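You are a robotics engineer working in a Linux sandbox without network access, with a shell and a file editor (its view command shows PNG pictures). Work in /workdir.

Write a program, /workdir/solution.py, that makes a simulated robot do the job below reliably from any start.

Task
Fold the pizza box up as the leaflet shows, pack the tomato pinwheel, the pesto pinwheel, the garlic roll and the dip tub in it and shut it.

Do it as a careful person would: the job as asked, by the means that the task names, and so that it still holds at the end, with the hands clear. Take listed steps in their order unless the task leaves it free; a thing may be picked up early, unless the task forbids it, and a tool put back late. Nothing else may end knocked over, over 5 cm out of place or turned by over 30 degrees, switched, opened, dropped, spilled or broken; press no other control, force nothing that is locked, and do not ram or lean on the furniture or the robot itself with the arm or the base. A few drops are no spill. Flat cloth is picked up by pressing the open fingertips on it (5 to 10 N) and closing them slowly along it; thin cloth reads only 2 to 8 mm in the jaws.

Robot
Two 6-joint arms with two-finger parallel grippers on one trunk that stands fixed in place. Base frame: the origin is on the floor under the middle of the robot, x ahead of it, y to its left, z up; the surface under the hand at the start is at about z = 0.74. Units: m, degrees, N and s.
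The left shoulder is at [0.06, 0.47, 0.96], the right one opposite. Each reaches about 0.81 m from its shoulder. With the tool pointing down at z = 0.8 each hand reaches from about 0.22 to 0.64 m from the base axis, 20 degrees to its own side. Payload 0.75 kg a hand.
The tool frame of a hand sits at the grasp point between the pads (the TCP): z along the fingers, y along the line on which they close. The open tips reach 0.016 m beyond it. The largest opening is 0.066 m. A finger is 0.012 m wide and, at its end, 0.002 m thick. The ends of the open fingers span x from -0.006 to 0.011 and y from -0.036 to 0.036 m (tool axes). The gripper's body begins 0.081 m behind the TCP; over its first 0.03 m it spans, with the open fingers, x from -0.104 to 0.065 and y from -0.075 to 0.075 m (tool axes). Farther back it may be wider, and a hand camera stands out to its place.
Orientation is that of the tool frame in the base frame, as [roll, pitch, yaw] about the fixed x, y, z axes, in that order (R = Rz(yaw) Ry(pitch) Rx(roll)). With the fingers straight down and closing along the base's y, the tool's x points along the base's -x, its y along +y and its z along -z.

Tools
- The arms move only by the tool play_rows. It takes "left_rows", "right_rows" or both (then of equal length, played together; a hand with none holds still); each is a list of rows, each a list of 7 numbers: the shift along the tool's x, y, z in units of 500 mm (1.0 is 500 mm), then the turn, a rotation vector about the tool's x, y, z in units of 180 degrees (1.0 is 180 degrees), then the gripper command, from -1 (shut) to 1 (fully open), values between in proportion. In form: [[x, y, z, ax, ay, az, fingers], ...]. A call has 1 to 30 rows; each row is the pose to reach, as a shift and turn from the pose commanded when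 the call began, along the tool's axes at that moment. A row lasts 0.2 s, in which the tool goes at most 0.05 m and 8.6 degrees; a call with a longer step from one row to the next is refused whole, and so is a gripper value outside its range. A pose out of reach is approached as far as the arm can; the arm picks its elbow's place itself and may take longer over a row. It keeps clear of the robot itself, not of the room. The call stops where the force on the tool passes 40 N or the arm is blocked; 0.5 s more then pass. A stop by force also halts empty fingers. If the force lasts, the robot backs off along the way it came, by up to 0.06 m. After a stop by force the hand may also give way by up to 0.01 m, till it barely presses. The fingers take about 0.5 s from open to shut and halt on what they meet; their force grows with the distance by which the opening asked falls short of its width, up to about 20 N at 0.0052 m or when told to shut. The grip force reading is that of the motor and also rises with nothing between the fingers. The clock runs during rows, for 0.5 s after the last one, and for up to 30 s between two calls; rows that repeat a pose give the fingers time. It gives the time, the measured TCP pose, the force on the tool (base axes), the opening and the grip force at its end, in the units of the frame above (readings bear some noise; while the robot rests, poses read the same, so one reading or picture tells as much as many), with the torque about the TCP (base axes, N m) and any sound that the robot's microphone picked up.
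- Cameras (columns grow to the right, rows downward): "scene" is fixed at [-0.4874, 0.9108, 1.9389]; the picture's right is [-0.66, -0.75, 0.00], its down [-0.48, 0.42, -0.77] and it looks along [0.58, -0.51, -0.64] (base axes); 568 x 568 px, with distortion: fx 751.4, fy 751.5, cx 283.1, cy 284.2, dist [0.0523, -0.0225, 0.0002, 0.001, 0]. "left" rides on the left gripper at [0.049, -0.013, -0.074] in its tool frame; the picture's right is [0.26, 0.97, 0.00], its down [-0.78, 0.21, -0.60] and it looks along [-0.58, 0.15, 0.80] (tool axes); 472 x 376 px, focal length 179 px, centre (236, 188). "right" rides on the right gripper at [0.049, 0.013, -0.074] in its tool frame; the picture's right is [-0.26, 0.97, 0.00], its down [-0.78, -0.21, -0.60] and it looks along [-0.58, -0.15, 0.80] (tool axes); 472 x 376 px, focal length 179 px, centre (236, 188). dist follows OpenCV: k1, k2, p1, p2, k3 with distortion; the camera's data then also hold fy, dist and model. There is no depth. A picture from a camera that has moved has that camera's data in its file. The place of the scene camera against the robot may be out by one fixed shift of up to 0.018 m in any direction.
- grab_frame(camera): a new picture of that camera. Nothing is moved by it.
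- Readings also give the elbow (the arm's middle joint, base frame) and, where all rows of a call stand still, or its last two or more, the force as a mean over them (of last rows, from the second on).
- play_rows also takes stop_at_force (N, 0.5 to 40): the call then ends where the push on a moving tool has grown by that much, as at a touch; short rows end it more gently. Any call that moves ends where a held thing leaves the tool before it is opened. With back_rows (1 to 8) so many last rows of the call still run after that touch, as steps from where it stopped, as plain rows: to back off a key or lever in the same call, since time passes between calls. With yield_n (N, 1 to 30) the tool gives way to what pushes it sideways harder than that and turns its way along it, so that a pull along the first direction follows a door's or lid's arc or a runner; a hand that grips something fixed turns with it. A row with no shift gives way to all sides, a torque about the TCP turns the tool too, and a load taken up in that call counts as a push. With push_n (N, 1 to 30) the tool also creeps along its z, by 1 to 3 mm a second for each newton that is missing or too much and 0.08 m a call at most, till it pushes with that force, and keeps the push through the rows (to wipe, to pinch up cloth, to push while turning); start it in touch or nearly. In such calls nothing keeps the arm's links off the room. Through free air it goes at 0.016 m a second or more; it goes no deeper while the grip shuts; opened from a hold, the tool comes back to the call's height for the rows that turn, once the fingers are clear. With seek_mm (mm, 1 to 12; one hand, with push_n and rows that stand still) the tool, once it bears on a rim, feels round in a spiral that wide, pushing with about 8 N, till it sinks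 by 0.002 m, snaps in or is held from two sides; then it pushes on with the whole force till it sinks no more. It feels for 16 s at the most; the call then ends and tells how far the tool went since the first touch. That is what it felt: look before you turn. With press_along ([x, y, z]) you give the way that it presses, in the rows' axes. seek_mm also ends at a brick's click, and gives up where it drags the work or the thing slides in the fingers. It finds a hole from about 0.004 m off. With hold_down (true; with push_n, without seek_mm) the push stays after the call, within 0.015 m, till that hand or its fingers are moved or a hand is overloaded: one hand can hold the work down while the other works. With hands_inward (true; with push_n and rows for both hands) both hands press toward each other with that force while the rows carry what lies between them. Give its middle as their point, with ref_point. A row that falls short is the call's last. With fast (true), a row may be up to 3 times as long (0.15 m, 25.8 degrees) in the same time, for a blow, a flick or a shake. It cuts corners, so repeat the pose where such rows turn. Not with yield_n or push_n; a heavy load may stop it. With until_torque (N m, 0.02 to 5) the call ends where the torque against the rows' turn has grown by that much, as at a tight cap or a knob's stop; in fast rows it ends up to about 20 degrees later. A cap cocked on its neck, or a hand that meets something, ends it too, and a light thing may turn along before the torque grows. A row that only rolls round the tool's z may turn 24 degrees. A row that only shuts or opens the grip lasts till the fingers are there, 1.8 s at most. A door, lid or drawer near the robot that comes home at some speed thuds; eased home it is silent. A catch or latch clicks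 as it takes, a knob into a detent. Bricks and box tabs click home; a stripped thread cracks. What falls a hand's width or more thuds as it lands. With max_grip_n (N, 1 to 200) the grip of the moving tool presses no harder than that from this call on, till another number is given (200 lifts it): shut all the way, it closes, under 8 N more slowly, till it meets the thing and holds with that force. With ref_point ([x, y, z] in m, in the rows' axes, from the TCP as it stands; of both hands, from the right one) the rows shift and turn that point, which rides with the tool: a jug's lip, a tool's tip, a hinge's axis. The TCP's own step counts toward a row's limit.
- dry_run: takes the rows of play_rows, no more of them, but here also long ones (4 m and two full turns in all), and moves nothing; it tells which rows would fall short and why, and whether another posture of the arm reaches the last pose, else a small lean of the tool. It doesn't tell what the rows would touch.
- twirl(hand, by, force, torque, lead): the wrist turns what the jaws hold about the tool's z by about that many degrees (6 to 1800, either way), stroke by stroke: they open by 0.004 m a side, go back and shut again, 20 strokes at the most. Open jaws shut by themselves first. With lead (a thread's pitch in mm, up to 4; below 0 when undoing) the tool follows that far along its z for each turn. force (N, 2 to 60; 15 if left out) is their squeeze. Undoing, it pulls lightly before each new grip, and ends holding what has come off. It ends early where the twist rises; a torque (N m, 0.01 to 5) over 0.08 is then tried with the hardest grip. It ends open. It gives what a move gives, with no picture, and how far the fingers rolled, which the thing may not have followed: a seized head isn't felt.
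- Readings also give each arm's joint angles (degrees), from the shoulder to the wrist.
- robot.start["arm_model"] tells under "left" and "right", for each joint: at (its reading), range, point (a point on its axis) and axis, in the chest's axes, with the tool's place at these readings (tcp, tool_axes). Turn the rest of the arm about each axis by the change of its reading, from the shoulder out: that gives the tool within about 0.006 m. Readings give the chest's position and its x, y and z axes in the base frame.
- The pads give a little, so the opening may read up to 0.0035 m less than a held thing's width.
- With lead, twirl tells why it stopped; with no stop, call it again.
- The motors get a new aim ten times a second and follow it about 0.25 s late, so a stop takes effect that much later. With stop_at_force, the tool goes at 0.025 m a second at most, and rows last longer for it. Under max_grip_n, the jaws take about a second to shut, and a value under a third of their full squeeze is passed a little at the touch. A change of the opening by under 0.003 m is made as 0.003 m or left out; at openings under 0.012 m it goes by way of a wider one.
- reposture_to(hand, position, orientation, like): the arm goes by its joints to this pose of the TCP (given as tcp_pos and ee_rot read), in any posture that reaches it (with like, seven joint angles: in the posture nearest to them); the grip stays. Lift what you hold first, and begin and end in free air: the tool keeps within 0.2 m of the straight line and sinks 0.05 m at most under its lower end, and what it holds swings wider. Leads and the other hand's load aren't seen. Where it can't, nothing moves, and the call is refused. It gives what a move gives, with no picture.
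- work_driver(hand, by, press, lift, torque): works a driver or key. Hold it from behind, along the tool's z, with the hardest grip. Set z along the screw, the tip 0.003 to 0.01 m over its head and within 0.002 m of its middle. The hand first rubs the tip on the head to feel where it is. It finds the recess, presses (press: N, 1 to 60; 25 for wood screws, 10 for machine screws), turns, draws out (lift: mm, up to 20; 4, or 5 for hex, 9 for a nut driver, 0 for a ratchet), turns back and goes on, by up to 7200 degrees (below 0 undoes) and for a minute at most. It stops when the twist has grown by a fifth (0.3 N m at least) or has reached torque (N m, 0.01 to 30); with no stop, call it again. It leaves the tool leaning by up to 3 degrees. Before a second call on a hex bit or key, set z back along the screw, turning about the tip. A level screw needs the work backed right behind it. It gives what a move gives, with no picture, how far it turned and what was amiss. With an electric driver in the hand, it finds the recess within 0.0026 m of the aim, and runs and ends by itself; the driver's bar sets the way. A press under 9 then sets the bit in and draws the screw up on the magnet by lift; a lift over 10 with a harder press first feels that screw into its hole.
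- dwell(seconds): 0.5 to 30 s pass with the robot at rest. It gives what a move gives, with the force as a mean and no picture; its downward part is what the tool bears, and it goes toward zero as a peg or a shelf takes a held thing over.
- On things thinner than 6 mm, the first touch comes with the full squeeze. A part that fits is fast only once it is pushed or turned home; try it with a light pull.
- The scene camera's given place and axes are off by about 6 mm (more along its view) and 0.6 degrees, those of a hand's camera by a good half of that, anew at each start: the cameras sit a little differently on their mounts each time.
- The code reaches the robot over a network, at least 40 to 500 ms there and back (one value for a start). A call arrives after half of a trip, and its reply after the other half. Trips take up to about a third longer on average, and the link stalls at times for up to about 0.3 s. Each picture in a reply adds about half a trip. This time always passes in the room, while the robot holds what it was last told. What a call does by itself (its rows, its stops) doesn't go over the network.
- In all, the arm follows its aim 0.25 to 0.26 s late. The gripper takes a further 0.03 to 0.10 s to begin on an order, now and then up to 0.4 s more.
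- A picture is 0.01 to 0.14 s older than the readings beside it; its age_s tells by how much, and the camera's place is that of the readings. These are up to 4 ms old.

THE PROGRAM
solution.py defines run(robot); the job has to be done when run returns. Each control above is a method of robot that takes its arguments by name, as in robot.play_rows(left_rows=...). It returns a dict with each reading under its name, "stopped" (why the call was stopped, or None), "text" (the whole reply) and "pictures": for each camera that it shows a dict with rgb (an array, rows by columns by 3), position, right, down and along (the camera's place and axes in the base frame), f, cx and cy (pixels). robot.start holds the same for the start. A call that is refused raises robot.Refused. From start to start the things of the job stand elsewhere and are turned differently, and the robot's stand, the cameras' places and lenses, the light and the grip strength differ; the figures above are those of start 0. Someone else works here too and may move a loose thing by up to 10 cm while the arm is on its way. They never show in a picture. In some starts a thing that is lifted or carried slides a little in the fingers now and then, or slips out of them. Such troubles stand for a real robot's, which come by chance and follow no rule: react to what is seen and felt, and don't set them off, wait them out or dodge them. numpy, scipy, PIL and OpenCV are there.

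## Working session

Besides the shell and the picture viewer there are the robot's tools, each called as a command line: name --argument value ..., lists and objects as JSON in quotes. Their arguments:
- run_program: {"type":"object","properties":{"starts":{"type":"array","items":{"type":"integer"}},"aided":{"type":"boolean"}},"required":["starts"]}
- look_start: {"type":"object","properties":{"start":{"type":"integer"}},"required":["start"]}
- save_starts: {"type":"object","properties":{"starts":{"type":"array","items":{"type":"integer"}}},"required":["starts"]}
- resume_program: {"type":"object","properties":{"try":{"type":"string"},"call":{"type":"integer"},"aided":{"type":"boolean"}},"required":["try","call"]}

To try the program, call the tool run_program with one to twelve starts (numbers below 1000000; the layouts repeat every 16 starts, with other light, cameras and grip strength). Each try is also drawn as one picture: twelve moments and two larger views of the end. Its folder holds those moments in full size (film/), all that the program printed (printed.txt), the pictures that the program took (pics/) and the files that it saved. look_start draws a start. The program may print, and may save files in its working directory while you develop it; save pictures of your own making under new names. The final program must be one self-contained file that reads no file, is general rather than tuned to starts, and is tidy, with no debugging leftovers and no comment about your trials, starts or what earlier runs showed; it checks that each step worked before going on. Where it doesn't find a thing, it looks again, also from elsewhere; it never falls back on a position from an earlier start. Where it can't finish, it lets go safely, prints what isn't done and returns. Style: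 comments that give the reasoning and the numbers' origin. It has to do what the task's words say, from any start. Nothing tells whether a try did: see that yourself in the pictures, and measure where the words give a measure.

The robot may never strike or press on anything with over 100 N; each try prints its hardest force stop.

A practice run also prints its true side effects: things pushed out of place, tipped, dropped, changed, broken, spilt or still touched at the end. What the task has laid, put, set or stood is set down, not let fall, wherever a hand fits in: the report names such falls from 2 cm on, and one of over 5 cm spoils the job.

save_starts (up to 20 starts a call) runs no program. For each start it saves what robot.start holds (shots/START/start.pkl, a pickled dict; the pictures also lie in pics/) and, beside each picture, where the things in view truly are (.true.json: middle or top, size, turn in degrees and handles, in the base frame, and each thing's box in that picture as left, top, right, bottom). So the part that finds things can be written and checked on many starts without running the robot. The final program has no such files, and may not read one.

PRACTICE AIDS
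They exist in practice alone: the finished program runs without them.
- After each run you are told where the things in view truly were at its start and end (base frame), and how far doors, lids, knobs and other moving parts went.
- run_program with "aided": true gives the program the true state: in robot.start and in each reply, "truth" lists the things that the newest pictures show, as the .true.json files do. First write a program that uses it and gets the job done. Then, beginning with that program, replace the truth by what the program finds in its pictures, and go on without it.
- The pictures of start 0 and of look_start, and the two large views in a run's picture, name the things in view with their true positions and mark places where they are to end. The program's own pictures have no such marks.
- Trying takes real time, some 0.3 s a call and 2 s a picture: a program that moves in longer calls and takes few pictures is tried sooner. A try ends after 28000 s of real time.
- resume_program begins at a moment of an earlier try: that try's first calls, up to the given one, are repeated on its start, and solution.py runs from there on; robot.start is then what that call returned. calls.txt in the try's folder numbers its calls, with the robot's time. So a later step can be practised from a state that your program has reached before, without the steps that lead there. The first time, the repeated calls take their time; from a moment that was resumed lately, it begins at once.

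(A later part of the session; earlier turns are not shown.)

View /workdir/runs/068_start1007/film.png

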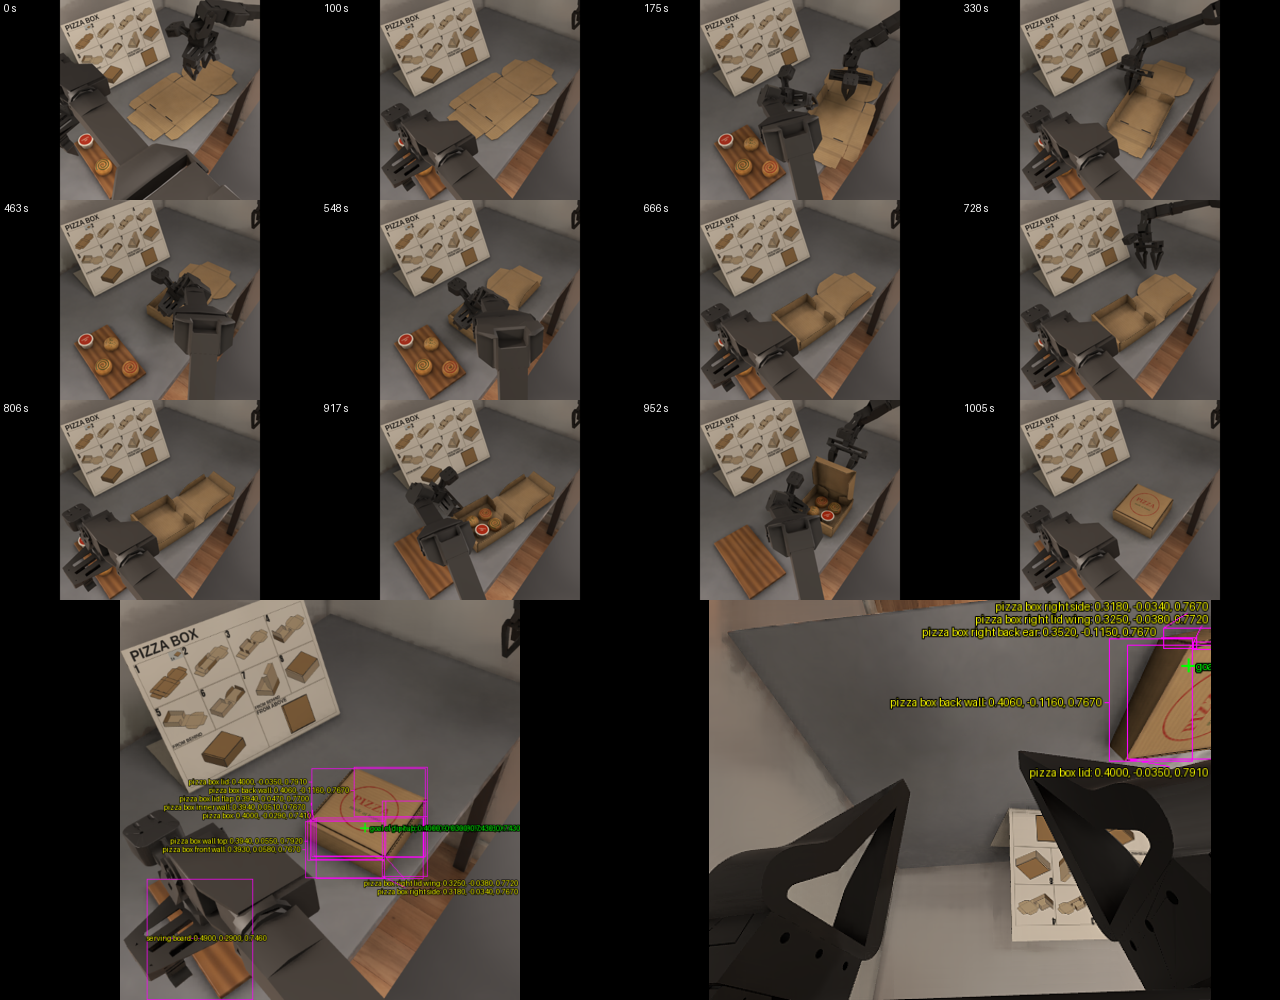

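```bash
cd /workdir && cat src/f_job.py
```

```text
# ---------------------------------------------------------------- the job

# From where the left hand looks for the blank (mirrored for the right): x, y and azimuth, a new one each time.
OVERVIEWS = ((380, 150, -45), (440, 170, -40), (330, 170, -50), (400, 230, -35))
# Views of the table's middle for calibration, for the left hand (mirrored for the right): the tips' x, y
# and height, then azimuth, lean and roll. They differ widely, so that each joint's offset shows.
VIEWS = ((390, 70, 170, -55, 10, 0), (410, 110, 130, -55, 0, 0), (380, 50, 90, -20, 20, -40),
         (470, 60, 90, -90, 25, 40), (400, 0, 70, -50, 33, 60), (480, 10, 70, -50, 33, -60),
         (350, 100, 60, -45, 5, 70), (500, 90, 60, -45, 15, -50))
# From these places, one after the other, the left hand looks for a food.
LOOKOUTS = ((400, 310), (540, 310), (400, 170), (500, 170), (400, 430), (540, 430), (370, 40), (450, 60))
# The front wall is worked over one of its tabs, on the side away from the robot.
TAB = 42
FRONT = ("front", "top", "inner")
# Bent any farther, a side would force its ears against the panels beside them.
SIDE_BEND = 145
# Where along the far side the right hand holds the box, and its lean: behind the front ear's reach.
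RIGHT_GRIP = (-33, 43)
# How often a step is begun before the job is given up.
TRIES = 4


class Job(Bench):
    """The steps, in the leaflet's order. Each can be begun again after withdraw(); `again` says so.

    Before each fold the box is slid to a place (x, y, yaw) worked out from the arms' reach and joint limits."""

    def __init__(self, robot):
        super().__init__(robot)
        self.packed = set()

    def find_blank(self, again):
        """Find the blank, and on its outline calibrate both arms and all three cameras."""
        est = self.est
        est.forget()
        before = self.look("scene")
        x, y, azimuth = OVERVIEWS[again]
        for hand, side in zip(HANDS, (1, -1)):
            self.travel(hand, vec(x, y * side, TABLE + 240), tool(azimuth * side, 5), OPEN, rest=1)
        cams = [self.look(hand) for hand in HANDS]
        if est.search([before, *cams], 180, np.arange(-180, 180, 3))[1] < 0.5:
            raise Trouble("the blank is not to be seen")
        # The hands' cameras are off by less than the scene's.
        est.search(cams, 32, np.arange(-6, 7, 2), gain=0)
        est.shaken(12, 2)
        self.park("left")
        for hand, side in (("right", -1), ("left", 1)):
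            poor = 0
            for k, (x, y, z, azimuth, lean, roll) in enumerate(VIEWS):
                self.travel(hand, vec(x, y * side, TABLE + z), tool(azimuth * side, lean, roll * side), OPEN, rest=1)
                cam = self.look(hand)
                if k == 0:
                    est.fit_fingers(cam)
                matched, expected = est.update(cam)
                poor += matched < 0.5 * expected
            self.park(hand)
            if poor > 2:
                raise Trouble("the blank's outline doesn't fit")
        scene = self.look("scene")
        apparent = est.apparent(scene)
        if norm(apparent - est.apparent(before)) > 9 and again < 2:
            raise Trouble("the blank has been moved")
        est.aim_scene(scene, apparent)
        est.update(scene)

    # ---- sides

    def sweep_side(self, hook, name, spots):
        """Bend a side so far that it stays nearly upright; else its ear would stand above the front wall."""
        self.pin(OTHER[hook.hand], spots, hook.path(20, SIDE_BEND))
        self.est.expect(name, max(12, self.angle(name)), 8)
        self.est.shaken(5, 2)
        self.survey()
        self.crease(hook, name, SIDE_BEND, 4.5)
        self.confirm(name, kept(SIDE_BEND), 62)

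    def far_side(self, again):
        """Flat card can't be picked off the table, so seesaw it: press the near side down over the edge."""
        if again and self.measure("far", 0) > 62:
            return
        # The near crease comes to lie on the table's edge.
        self.drag(TABLE_EDGE + 82, -32, 8)
        hook, R = Hook("left", (81.5, 50), X, 50, 30, -Y, 45), jaws(X, -20, Y, 20)
        self.go("left", hook.at(66, 55))
        self.go("right", (vec(-124, -30, 30), R, 0))
        self.slide(4, right=[(vec(-124, -30, 4), R), (vec(-124, -30, -3 - 2 * again), R, 0, -1.5 * UP)])
        self.get_under(hook)
        self.slide(2, right=[(vec(-124, -30, 8), R, 0, NONE)])
        self.lift("right", 40)
        self.sweep_side(hook, "far", product((10, -10, -30), (-15, -35, -55)))

    def near_side(self, again):
        """From now on the far side is the handle: lifting it a little lifts the other flaps off the table."""
        if again and self.measure("near", 0) > 62:
            return
        self.grip_far("left", 35, 35)
        self.carry("left", 418, -35, 8)
        hook = Hook("right", (-81.5, -35), -X, 50, 30, Y, 0)
        self.go("right", hook.at(66, 55))
        self.recheck()
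        self.pitch("left", -340, 6 + again)
        self.get_under(hook)
        self.pitch("left", -340, -6 - again)
        self.let_go("left")
        self.sweep_side(hook, "near", product((-10, 10, 30), (5, 25, 45)))

    # ---- ears

    def turn_ear(self, hand, side, end):
        """Pinch the ear from above and turn it about its crease; the grip keeps the soft side upright."""
        name, s, e = f"{side} {end} ear", (1 if side == "far" else -1), (1 if end == "front" else -1)
        now = self.est.angles()

        def grip(wall, angle, flip, lean, gap=0, out=0):
            R, t = fold({side: wall, name: angle})[name]
            z, y = -s * X * cos(lean) + e * Y * sin(lean), flip * UP
            axes = fold({side: 87, name: angle})[name][0] @ np.array([np.cross(y, z), y, z]).T
            return R @ vec(s * (116 + out), e * 115, CARD / 2) + t, axes, gap

        def path(flip, lean):
            turned = [grip(85, a, flip, lean) for a in angles]
            return [grip(now[side], now[name], flip, lean, 34, out) for out in (34, 0)] + turned

        angles, ways = np.linspace(now[name], 156, 11), list(product((1, -1), (-16, -8, 0, 8, 16)))
        way = ways[self.stance(hand, [path(*way) for way in ways])]
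        above, astride, *turned = path(*way)
        self.go(hand, above)
        self.slide(8, rest=3, **{hand: [astride, astride[:2] + (0,)]})
        if not ONE_CARD[0] < self.arm[hand].width < ONE_CARD[1]:
            raise Trouble(f"the fingers have missed the {name}")
        self.slide(12, rest=1, **{hand: turned})
        if self.arm[hand].width < ONE_CARD[0]:
            raise Trouble(f"the {name} has slipped out")
        # Let go only near where the ear comes to rest, so that it doesn't spring against the finger.
        p, R, _ = grip(85, 94, *way)
        back = [point for point, a in zip(turned, angles) if a > 100]
        self.slide(12, **{hand: back[-2::-1] + [(p, R, 0), (p, R, 30), (p + UP * 40, R)]})
        self.est.expect(name, kept(156), 8)

    def squeeze_ear(self, hand, side):
        """Crease a back ear flat against its side. Unless it rests square, the back wall jams under it."""
        name, s = side + " back ear", (1 if side == "far" else -1)
        now = self.est.angles()

        def straddle(angle, lean, outer, up=35, gap=None):
            wall, R = self.wall_pose(side, -89.3 - 38 * cos(angle), now[side] if angle < 100 else 86, lean, hand, up)
            inner = 38 * sin(max(angle, 90)) + CARD / 2
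            inward = R[:, 1] * np.sign(-s * R[0, 1])
            return wall + inward * (inner - outer) / 2, R, inner + outer if gap is None else gap

        def path(lean):
            arc = [straddle(a, lean, outer) for a, outer in ((90, 10), (110, 9), (130, 7), (150, 5))]
            first = now[name] - 20
            return [straddle(first, lean, 10, 68), straddle(first, lean, 10), *arc, straddle(172, lean, 2, gap=0)]

        paths = [path(lean) for lean in (5, 15, 25)]
        points = paths[self.stance(hand, paths)]
        self.go(hand, points[0])
        self.slide(9, rest=5, **{hand: points[1:]})
        width = self.arm[hand].width
        self.slide(12, **{hand: points[-2::-1]})
        if not 4 < width < 16:
            raise Trouble(f"the {name} doesn't lie flat on its side")
        self.est.expect(name, kept(172), 4)

    def back_ear(self, again, side):
        name = side + " back ear"
        if again:
            self.measure(name, self.angle(name))
        if not self.held:
            self.grip_far("left", 45, 45)
            self.carry("left", 395, -40, 3)
            self.upright("left", 85, 3)
        self.recheck()
        if self.angle(name) < 70:
            self.turn_ear("right", side, "back")
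        self.squeeze_ear("right", side)
        if side == "far":
            self.carry("left", 395, -35, 10)
            self.let_go("left")
            self.park("left")

    def front_ear(self, again, side):
        name = side + " front ear"
        if again and self.measure(name, self.angle(name)) > 75:
            return
        if not self.held:
            self.grip_far("right", *RIGHT_GRIP)
            self.carry("right", 395, -35, 10)
            self.upright("right", 85, 3)
        self.recheck()
        self.turn_ear("left", side, "front")

    # ---- front wall

    def raise_front(self, again):
        """Lift wall, top and inner wall together to upright; they come back to some 40 degrees."""
        if again and self.measure("front", 0) > 30:
            return
        self.grip_far("right", *RIGHT_GRIP)
        self.carry("right", 410, -120, 15)
        self.upright("right", 90, 0)
        hook = Hook("left", (TAB, 86.5), Y, vec(50, 7.1, 48.4), 35, X, 0)
        self.go("left", hook.at(122, 60))
        self.recheck()
        self.pitch("right", -340, 4.5 + again)
        self.get_under(hook)
        self.pitch("right", -340, -4.5 - again, -10 * UP)
        self.slide(6, left=[hook.bending((a, 5, 5), min(1.5, a / 20)) for a in range(10, 91, 10)])
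        self.slide(8, left=[hook.bending((a, 0, 0), 0) for a in (85, 70, 55, 40)] + [hook.at(150, 90)])
        self.confirm("front", 42, 25)
        self.lift("left", 50)

    def front_stands(self):
        """Look at the front wall. Only with the inner wall down inside does it stay upright by itself."""
        states = [(42, 0, 0), (52, 30, 10), (52, 55, 25), (52, 45, 50), (52, 32, 70)]
        states.insert(0 if self.angle("front") > 80 else 1, (89.5, 85, 94))
        self.survey(*(dict(zip(FRONT, angles)) for angles in states))
        return self.angle("front") > 80

    def on_inner(self, angles, force, depth=9):
        """A point on the inner wall's outside, `depth` from its edge, and the push square to it."""
        R, t = fold(dict(zip(FRONT, angles)))["inner"]
        return R @ vec(TAB, 192 - depth, -CARD / 2) + t, R[:, 2] * force

    def roll_front(self):
        """Push the inner wall over the ears with one finger, then narrow the jaws to fold it down inside."""
        arm, now, R = self.arm["left"], vec(*map(self.angle, FRONT)), jaws(-Y, 35, X, 0)
        behind = (Y * cos(35) - UP * sin(35)) * OPEN / 2
        first = self.on_inner(now, 0, 20)[0] + behind
        self.go("left", (first + vec(0, 45, 60), R, OPEN))
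        path = [(first + vec(0, 30, 15), R), (first + vec(0, 20, 0), R)]
        # The top's two creases are alike and only 7 mm apart. The first has to yield first, against the near ear
        # as well, so push near them: there its lever is a third longer than the second one's.
        for *angles, force, depth in ((60, 4, 4, 1, 22), (75, 5, 5, 2, 26), (91, 8, 8, 3, 30), (91, 25, 11, 5, 30),
                                      (91, 45, 11, 5.5, 30), (91, 62, 11, 5.5, 28), (91, 76, 12, 5, 22)):
            p, push = self.on_inner(np.maximum(angles, now), force, depth)
            path.append((p + behind, R, OPEN, push))
        self.slide(5, left=path)

        def fold_in(top, inner):
            """One fingertip on the inner wall, the other at the foot of the outer one."""
            (p, push), outer = self.on_inner((90, top, max(inner, now[1] + now[2] - top)), 4), vec(TAB, 88, 15)
            R = jaws(-Y, np.clip(atan2(p[2] - outer[2], outer[1] - p[1]), 0, 38), X, 0)
            gap = (p - outer) @ R[:, 1]
            return outer + R[:, 1] * gap / 2, R, min(OPEN, abs(gap)), push * UP - 2 * Y

        # The near ear is pushed inward at first and props the inner wall up. It slips back when the hand eases off.
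        for _ in range(4):
            self.slide(8, rest=1, left=[fold_in(76, 14), fold_in(88, 16), fold_in(92, 32)])
            if arm.lag() < 7:
                break
            self.slide(8, rest=1, left=[fold_in(88, 16), fold_in(70, 14)])
        self.slide(8, left=[fold_in(92, 45), fold_in(92, 58)])

    def seat_tabs(self):
        """The tabs land on the base short of their slots, and jam there unless the inner wall is lifted.

        Tilting the shut jaws does that; tilting them back takes it down into the slots, where each tab clicks."""
        arm, foot = self.arm["left"], vec(TAB, 83, 13)
        tilted = lambda ramp: jaws(-Y, ramp, X, 15)
        for tilt in (10, 14, 10, 14, 16):
            gap = min(36, arm.width + 6)
            self.slide(8, rest=3, left=[(foot - Y * (gap - 9) / 4, tilted(-5), gap, NONE), (foot, tilted(-5), 0)])
            with suppress(Trouble):
                self.slide(6, rest=2, left=[(foot, tilted(tilt))])
                self.slide(6, rest=2, left=[(foot, tilted(0), 0, -8 * UP), (foot, tilted(10 - tilt), 0, -12 * UP)])
            if self.clicks >= 2:
                break
        self.slide(8, left=[(foot, tilted(0), 0, NONE), (foot, tilted(0), 30), (foot + UP * 70, tilted(0))])
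        self.est.expect("front", 89.5, 1)

    def lock_front(self, again):
        standing = again and self.front_stands()
        self.grip_far("right", *RIGHT_GRIP)
        self.carry("right", 385, -85, 15)
        self.upright("right", 90, 10)
        self.recheck()
        if not standing:
            self.clicks = 0
            self.roll_front()
        elif self.clicks < 2:
            self.go("left", (vec(TAB, 77, 80), jaws(-Y, -5, X, 15), 36))
        if self.clicks < 2:
            self.seat_tabs()
        if not self.front_stands():
            raise Trouble("the front wall has sprung back")
        # A push on top of the wall takes the tabs all the way home.
        top, R = vec(0, 82, 54), jaws(X, 15, -Y, -4)
        self.go("left", (top + 20 * UP, R, 0))
        self.slide(4, rest=3, left=[(top, R), (top, R, 0, -20 * UP)])
        self.lift("left", 30)
        if self.clicks < 2 and again < TRIES - 1:
            raise Trouble("the tabs haven't clicked")
        for name in (*FRONT, "near", "far", "near front ear", "far front ear"):
            self.est.expect(name, 89.5, 0.5)
        self.carry("right", 420, -30, 0)
        self.let_go("right")
        self.park("right")

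    # ---- the lid's flaps

    def float_lid(self, again=0):
        """Crease the back a little, so that it keeps the lid a finger's height off the table."""
< truncated lines 305-322 >
        """Hook a flap of the floating lid, pin the lid down and bend the flap over to `end`."""
        s = {"far wing": 1, "near wing": -1, "flap": 0}[name]
        # The wings have to find their way in by themselves; the flap is pushed in later.
        least = kept(end) - (12 if s else 28)
        if again and self.measure(name, self.angle(name)) > least + 5:
            return
        if self.angle("back") < 4.5:
            self.float_lid(again)
        if norm(self.est.box()[1][:2] - place[:2]) > 25 or abs(wrap(self.yaw() - place[2])) > 5:
            self.park("right")
            self.grip_front()
            self.carry("left", *place)
            self.let_go("left")
        if s:
            along = AWAY[hand]
            y = -220 - 5 * along[1]
            hooks = [Hook(hand, (s * 77.3, y), s * X, 40.7, 30, along, lean) for lean in (-15, 0, 15, 30, 40, 50)]
            # In line with the hook, or the lid would turn about the pin.
            spots = [(-s * x, y + along[1] * dy) for x in (-5, 10) for dy in (25, 40)]
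        else:
            hooks = [Hook(hand, (0, -299), -Y, 41.3, 30, X, lean) for lean in (-30, -15, 0, 15, 30)]
            spots = [(0, -170), (0, -190), (0, -210)]
        hook = hooks[self.stance(hand, [[h.at(56, 55), h.at(48, 0)] + h.path(30, end, 0, 4) for h in hooks])]
        self.go(hand, hook.at(56, 70))
        self.recheck()
        self.get_under(hook, 10)
        self.pin(OTHER[hand], spots, hook.path(20, end))
        self.crease(hook, name, end, 4.5)
        self.est.expect("back", 8, 3)
        self.park(hand)
        self.confirm(name, kept(end), least)

    # ---- packing

    def slot(self, name):
        B, c = self.est.box()
        return c + B @ vec(*FOOD[name][2], CARD)

    def see_food(self, cam, name, around, span, refuted=()):
        """Where the middle of a food's underside is: in the box, on the lid, on the board or on the table."""
        taken = [*refuted, *(self.slot(other) for other in self.packed if other != name)]
        place = spot_food(cam, name, around, span, taken)
        if place is None:
            return None
        B, c = self.est.box()
        x, y, _ = B.T @ (place - c)
        if abs(x) < 80 and -300 < y < 84:
            place[2] = TABLE + CARD + max(0, -86.5 - y) * sin(self.angle("back"))
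        else:
            u = cam.project(place + [35 * vec(cos(a), sin(a), 0) for a in range(0, 360, 10)])
            wood, grey = cam.sample(cam.warm, u, 0) > 0.4, cam.sample(cam.card, u, 0) < -0.5
            place[2] = BOARD if wood.sum() > grey.sum() else TABLE
        return spot_food(cam, name, place, 16, taken)

    def seek_food(self, name, refuted):
        """Look from above, leaving out the places where a closer look has shown that it is not."""
        for x, y in LOOKOUTS:
            away = vec(x, y, 0) - SHOULDER["left"]
            self.travel("left", vec(x, y, TABLE + 185), tool(atan2(away[1], away[0]), 4), OPEN)
            cam = self.look("left")
            place = self.see_food(cam, name, vec(x + 20, y, BOARD), 200, refuted)
            if place is not None:
                return place, cam
        raise Trouble(f"the {name} is not to be seen")

    def food_grip(self, name, place, cam):
        """Tool axes for taking and for setting down: as upright as reach allows, the fingers clear of the rest."""
        arm, away, best = self.arm["left"], place - SHOULDER["left"], None
        others = [spot_food(cam, other, place, 90, [place]) for other in FOOD if other != name]
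        others = np.array([(*p + 12 * UP, FOOD_RADIUS) for p in others if p is not None] + [(0, 0, 0, 0)])
        self.shape = {k: v for k, v in self.est.panels().items() if k not in ("base", "back", "lid")}
        for lean, swerve in product(range(0, 37, 6), (0, 22, -22, 45, -45, 68, -68, 90)):
            R, Q = tool(atan2(away[1], away[0]) + swerve, lean), self.est.box()[0] @ tool(FOOD[name][3], lean)
            poses = (place + 7 * UP, R), (place + 75 * UP, R), (self.slot(name) + 75 * UP, Q)
            if all(arm.reaches(*pose) and arm.joints_for(*pose)[2] > 46 for pose in poses):
                fingers = balls("left", arm.joints_for(*poses[0]), OPEN)[:10]
                clear = min(4, apart(fingers, others), self.distances(fingers)["box"] + 6)
                score = clear - lean / 10 - abs(swerve) / 50
                if best is None or score > best[0]:
                    best = score, R, Q
        if best is None:
            raise Trouble(f"the {name} is out of reach")
        return best[1:]

    def pack(self, again, name):
        arm, refuted = self.arm["left"], []
        if again or not self.packed:
            self.park("right")
            self.park("left")
        self.survey()
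        place, cam = self.seek_food(name, refuted)
        # It may be moved while the hand is on its way, so the hand goes down only once a look from close by agrees.
        for _ in range(6):
            if norm(place - self.slot(name)) < 10:
                return self.packed.add(name)
            R, Q = self.food_grip(name, place, cam)
            low = UP * (5 + tip_drop(R))
            self.travel("left", place + low + 55 * UP, R, OPEN, rest=1)
            cam = self.look("left")
            aimed_at, place = place, self.see_food(cam, name, place, 120)
            if place is None:
                refuted.append(aimed_at)
                place, cam = self.seek_food(name, refuted)
            elif norm(place - aimed_at) < 12:
                break
        else:
            raise Trouble(f"the {name} doesn't keep still")
        self.move(step=8, left=[(place + low + 40 * UP, R), (place + low, R)], rest=1)
        # Dough keeps a dent from 7 N on.
        self.play({"left": [(arm.goal, 0)] * 4}, max_grip_n=4)
        if abs(arm.width - FOOD[name][1]) > 11:
            raise Trouble(f"the fingers have missed the {name}")
        # Over the 54 mm front wall, with a margin for sag and for sliding in the fingers.
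        over = lambda p: vec(*p[:2], TABLE + 70) + low
        to = self.slot(name)
        try:
            self.move(step=14, left=[(over(place), R), (over(to), Q)])
            self.move(step=7, left=[(to + low, Q)], rest=1)
        except Trouble:
            if arm.width > 30:
                self.move(step=8, left=[(over(arm.pose()[0]), R), (over(place), R), (place + low, R)])
            raise
        self.play({"left": [(arm.goal, min(OPEN, max(arm.width, FOOD[name][1]) + 9))] * 2})
        self.move(step=10, left=[(to + low - Q[:, 2] * 40, Q), (over(to), Q, OPEN)], options={"max_grip_n": 200})
        if spot_food(self.look("left"), name, to, 12) is None:
            raise Trouble(f"the {name} is not in its place")
        self.packed.add(name)

    # ---- shutting

    def on_lid(self, back, lid, reach, force):
        """The right's open fingertips side by side on the lid's outside, `reach` from its hinge."""
        R, t = fold({"back": back, "lid": lid})["lid"]
        A = jaws(X, 0, Y, 45)
        return R @ vec(0, -136.6 - reach, -5 * abs(R[:, 2] @ A[:, 0])) + t, A, 50, R[:, 2] * force

    def astride(self, lid, push):
        """One fingertip 7 mm from the hinge, where the back bears it, and one farther up the lid.

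        The first keeps the light box from sliding, and the hand's tilt alone sets the lid's angle."""
        R, t = fold({"back": 90, "lid": lid})["lid"]
        return R @ vec(0, -136.6 - 7 - OPEN / 2, 0) + t, jaws(Y, 90 - lid, X, 0), OPEN, push

    def on_flap(self, lid, flap, reach, force):
        """The left's open fingertips side by side on the flap's outside, `reach` from its crease."""
        R, t = fold({"back": 89, "lid": lid + 1, "flap": flap})["flap"]
        A = jaws(X, 0, -Y, 50)
        return R @ vec(0, -299 - reach, 0) + t + 5 * A[:, 0], A, 50, R[:, 2] * force

    def square_ears(self):
        """A back ear that a finger has brushed stays out, and the back would jam under it. So push both in."""
        R = jaws(X, 0, Y, 25)
        self.go("right", (vec(0, -118, 80), R, OPEN))
        self.recheck()
        self.slide(8, rest=1, right=[(vec(0, -116, 28), R), (vec(0, -95, 28), R), (vec(0, -76, 28), R, OPEN, 3 * Y)])
        self.slide(10, right=[(vec(0, -100, 30), R, OPEN, NONE), (vec(0, -112, 90), R)])

    def raise_lid(self):
        """Stand the back up, then bring the lid over till its wings are inside; the left holds the box."""
        self.grip_far("left", 45, 45)
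        self.carry("left", 395, -35, 5)
        self.upright("left", 89, 4)
        back, lid = self.angle("back"), self.angle("lid")
        if lid > 30:
            # Pushed anywhere but at its hinge, a lid that is creased already would jam its wings on the ears.
            self.let_go("left")
            fence = self.on_flap(0, 0, 0, 0)[1]
            self.go("left", (vec(0, 115, 45), fence, 50))
            self.slide(8, left=[(vec(0, 90, 28), fence, 50, -Y)])
            p, R, gap, _ = self.on_lid(back, lid, 12, 0)
            self.go("right", (p - 25 * Y, R, gap))
            self.slide(5, right=[self.on_lid(a, lid, 12, 3) for a in np.linspace(back, 91, 5)])
            return self.slide(8, right=[self.astride(lid + 4, vec(0, 2, -3))])
        if back < 25:
            self.square_ears()
            R = self.on_lid(0, 0, 0, 0)[1]
            self.go("right", (vec(0, -325, 60), R, 50))
            self.recheck()
            self.slide(8, right=[(vec(0, y, tip_drop(R) + 2.5), R) for y in (-315, -290)])
            path = [self.on_lid(a, min(a - 5, 10), 148, 0.6) for a in np.linspace(max(10, back), 60, 6)]
        else:
            self.go("right", self.on_lid(back - 18, lid, 135, 0))
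            path = [self.on_lid(back, lid, 135, 0.6)]
        path += [self.on_lid(a, max(lid, 10), reach, 0.8) for a, reach in ((70, 135), (80, 118), (91, 100))]
        self.slide(12, right=path)
        self.est.shaken(3, 2)
        self.see_lid(90, 10)
        if self.angle("back") < 70:
            raise Trouble("the back doesn't rise")
        # Farther down than 43 degrees, the flap would meet the left hand.
        self.slide(8, right=[self.on_lid(91, max(lid, a), 100, 1.2) for a in (25, 42)])
        self.slide(8, right=[self.astride(43, vec(0, 2, -3))])
        p, R = self.here("left")
        self.slide(8, left=[(p, R, 0, NONE), (p, R, 16), (p - R[:, 2] * 60, R), (p - R[:, 2] * 60 + 50 * Y, R)])
        self.held = None

    def see_lid(self, *expected):
        """How far back and lid are folded together: 180 when shut."""
        states = expected, (88, 91), (85, 80), (88, 68), (52, 52), (52, 25), (30, 5), (8, 0), (12, 60), (12, 110)
        self.survey(*({"back": back, "lid": lid} for back, lid in states))
        return self.angle("back") + self.angle("lid")

    def tuck(self):
        """At a lid angle of 66 the flap's edge is 20 mm over the front wall; from 98 degrees on it clears that wall."""
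        hold = vec(0, 2, -6)
        self.slide(6, right=[self.astride(a, hold) for a in (58, 66)])
        self.est.expect("back", 90, 1)
        self.est.expect("lid", 66, 3)
        self.est.shaken(3, 2)
        first = min(self.angle("flap"), 70) - 18
        p, R = self.on_flap(66, first, 34, 0)[:2]
        self.go("left", (p + vec(0, 25, 10), R, 50))
        self.recheck()
        if self.angle("lid") < 55:
            raise Trouble("the lid doesn't come down")
        self.slide(5, left=[self.on_flap(66, a, 33, f) for a, f in ((first, 0), (80, 1), (95, 2), (114, 3))])
        # Both hands go down together; the left's tips slide up the flap to stay over the front wall.
        for lid, flap, reach in ((72, 114, 30), (77, 112, 23), (80, 108, 15)):
            self.slide(3, left=[self.on_flap(lid, flap, reach, 3)], right=[self.astride(lid, hold)])
        self.slide(8, left=[(vec(0, 125, 85), R, 50, NONE)])
        self.slide(4, rest=3, right=[self.astride(91.5, hold)])
        self.slide(6, rest=3, right=[self.astride(66, hold)])
        self.est.expect("flap", 88, 1)
        if self.see_lid(88, 91) < 174:
            self.est.expect("flap", 50, 10)
            return False
        return True

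    def shut(self, again):
        """The flap is pushed in past the front wall. It then springs against that wall, which keeps the lid shut."""
        if again:
            if self.see_lid(self.angle("back"), self.angle("lid")) > 174:
                return
            self.measure("flap", self.angle("flap"))
        if self.angle("back") + self.angle("lid") < 130:
            self.raise_lid()
        else:
            self.go("right", self.astride(self.angle("lid") - 10, NONE))
        if not any(self.tuck() for _ in range(3)):
            raise Trouble("the flap doesn't go in")
        self.lift("right")
        self.robot.dwell(seconds=3)
        self.est.shaken(4, 2)
        if self.see_lid(88, 91) < 174:
            self.est.expect("flap", 55, 10)
            raise Trouble("the lid has sprung open")

    # ---- all of it

    def steps(self):
        yield "finding the blank", self.find_blank
        yield "the far side", self.far_side
        yield "the near side", self.near_side
        for end, step in (("back", self.back_ear), ("front", self.front_ear)):
            for side in ("near", "far"):
                yield f"the {side} {end} ear", partial(step, side=side)
        yield "raising the front wall", self.raise_front
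        yield "locking the front wall", self.lock_front
        yield "floating the lid", self.float_lid
        # The wings have to rest square to pass inside the sides, so they are creased flat.
        # The flap is bent less, as its spring is needed.
        for name, hand, end, place in (("near wing", "left", 172, (438, 55, -3)),
                                       ("far wing", "right", 172, (425, 55, -12)),
                                       ("flap", "right", 125, (425, 55, -12))):
            yield "the " + name, partial(self.lid_flap, name=name, hand=hand, end=end, place=place)
        for name in FOOD:
            yield "packing the " + name, partial(self.pack, name=name)
        yield "shutting the lid", self.shut

    def attempt(self, title, step):
        """Do a step; after trouble, take the hands out and begin it again."""
        for again in range(TRIES):
            try:
                if again:
                    self.held = None
                    self.withdraw()
                    self.est.shaken(5, 3)
                step(again)
                return True
            except (Trouble, self.robot.Refused) as why:
                print(f"{title}: {why}")
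        return False


def run(robot):
    job = Job(robot)
    left = list(job.steps())
    with suppress(Trouble, robot.Refused):
        job.withdraw()
        while left and job.attempt(*left[0]):
            left.pop(0)
    with suppress(Trouble, robot.Refused):
        job.withdraw()
    print("Not done: " + ", ".join(title for title, _ in left) if left else "The box is folded, packed and shut.")
```

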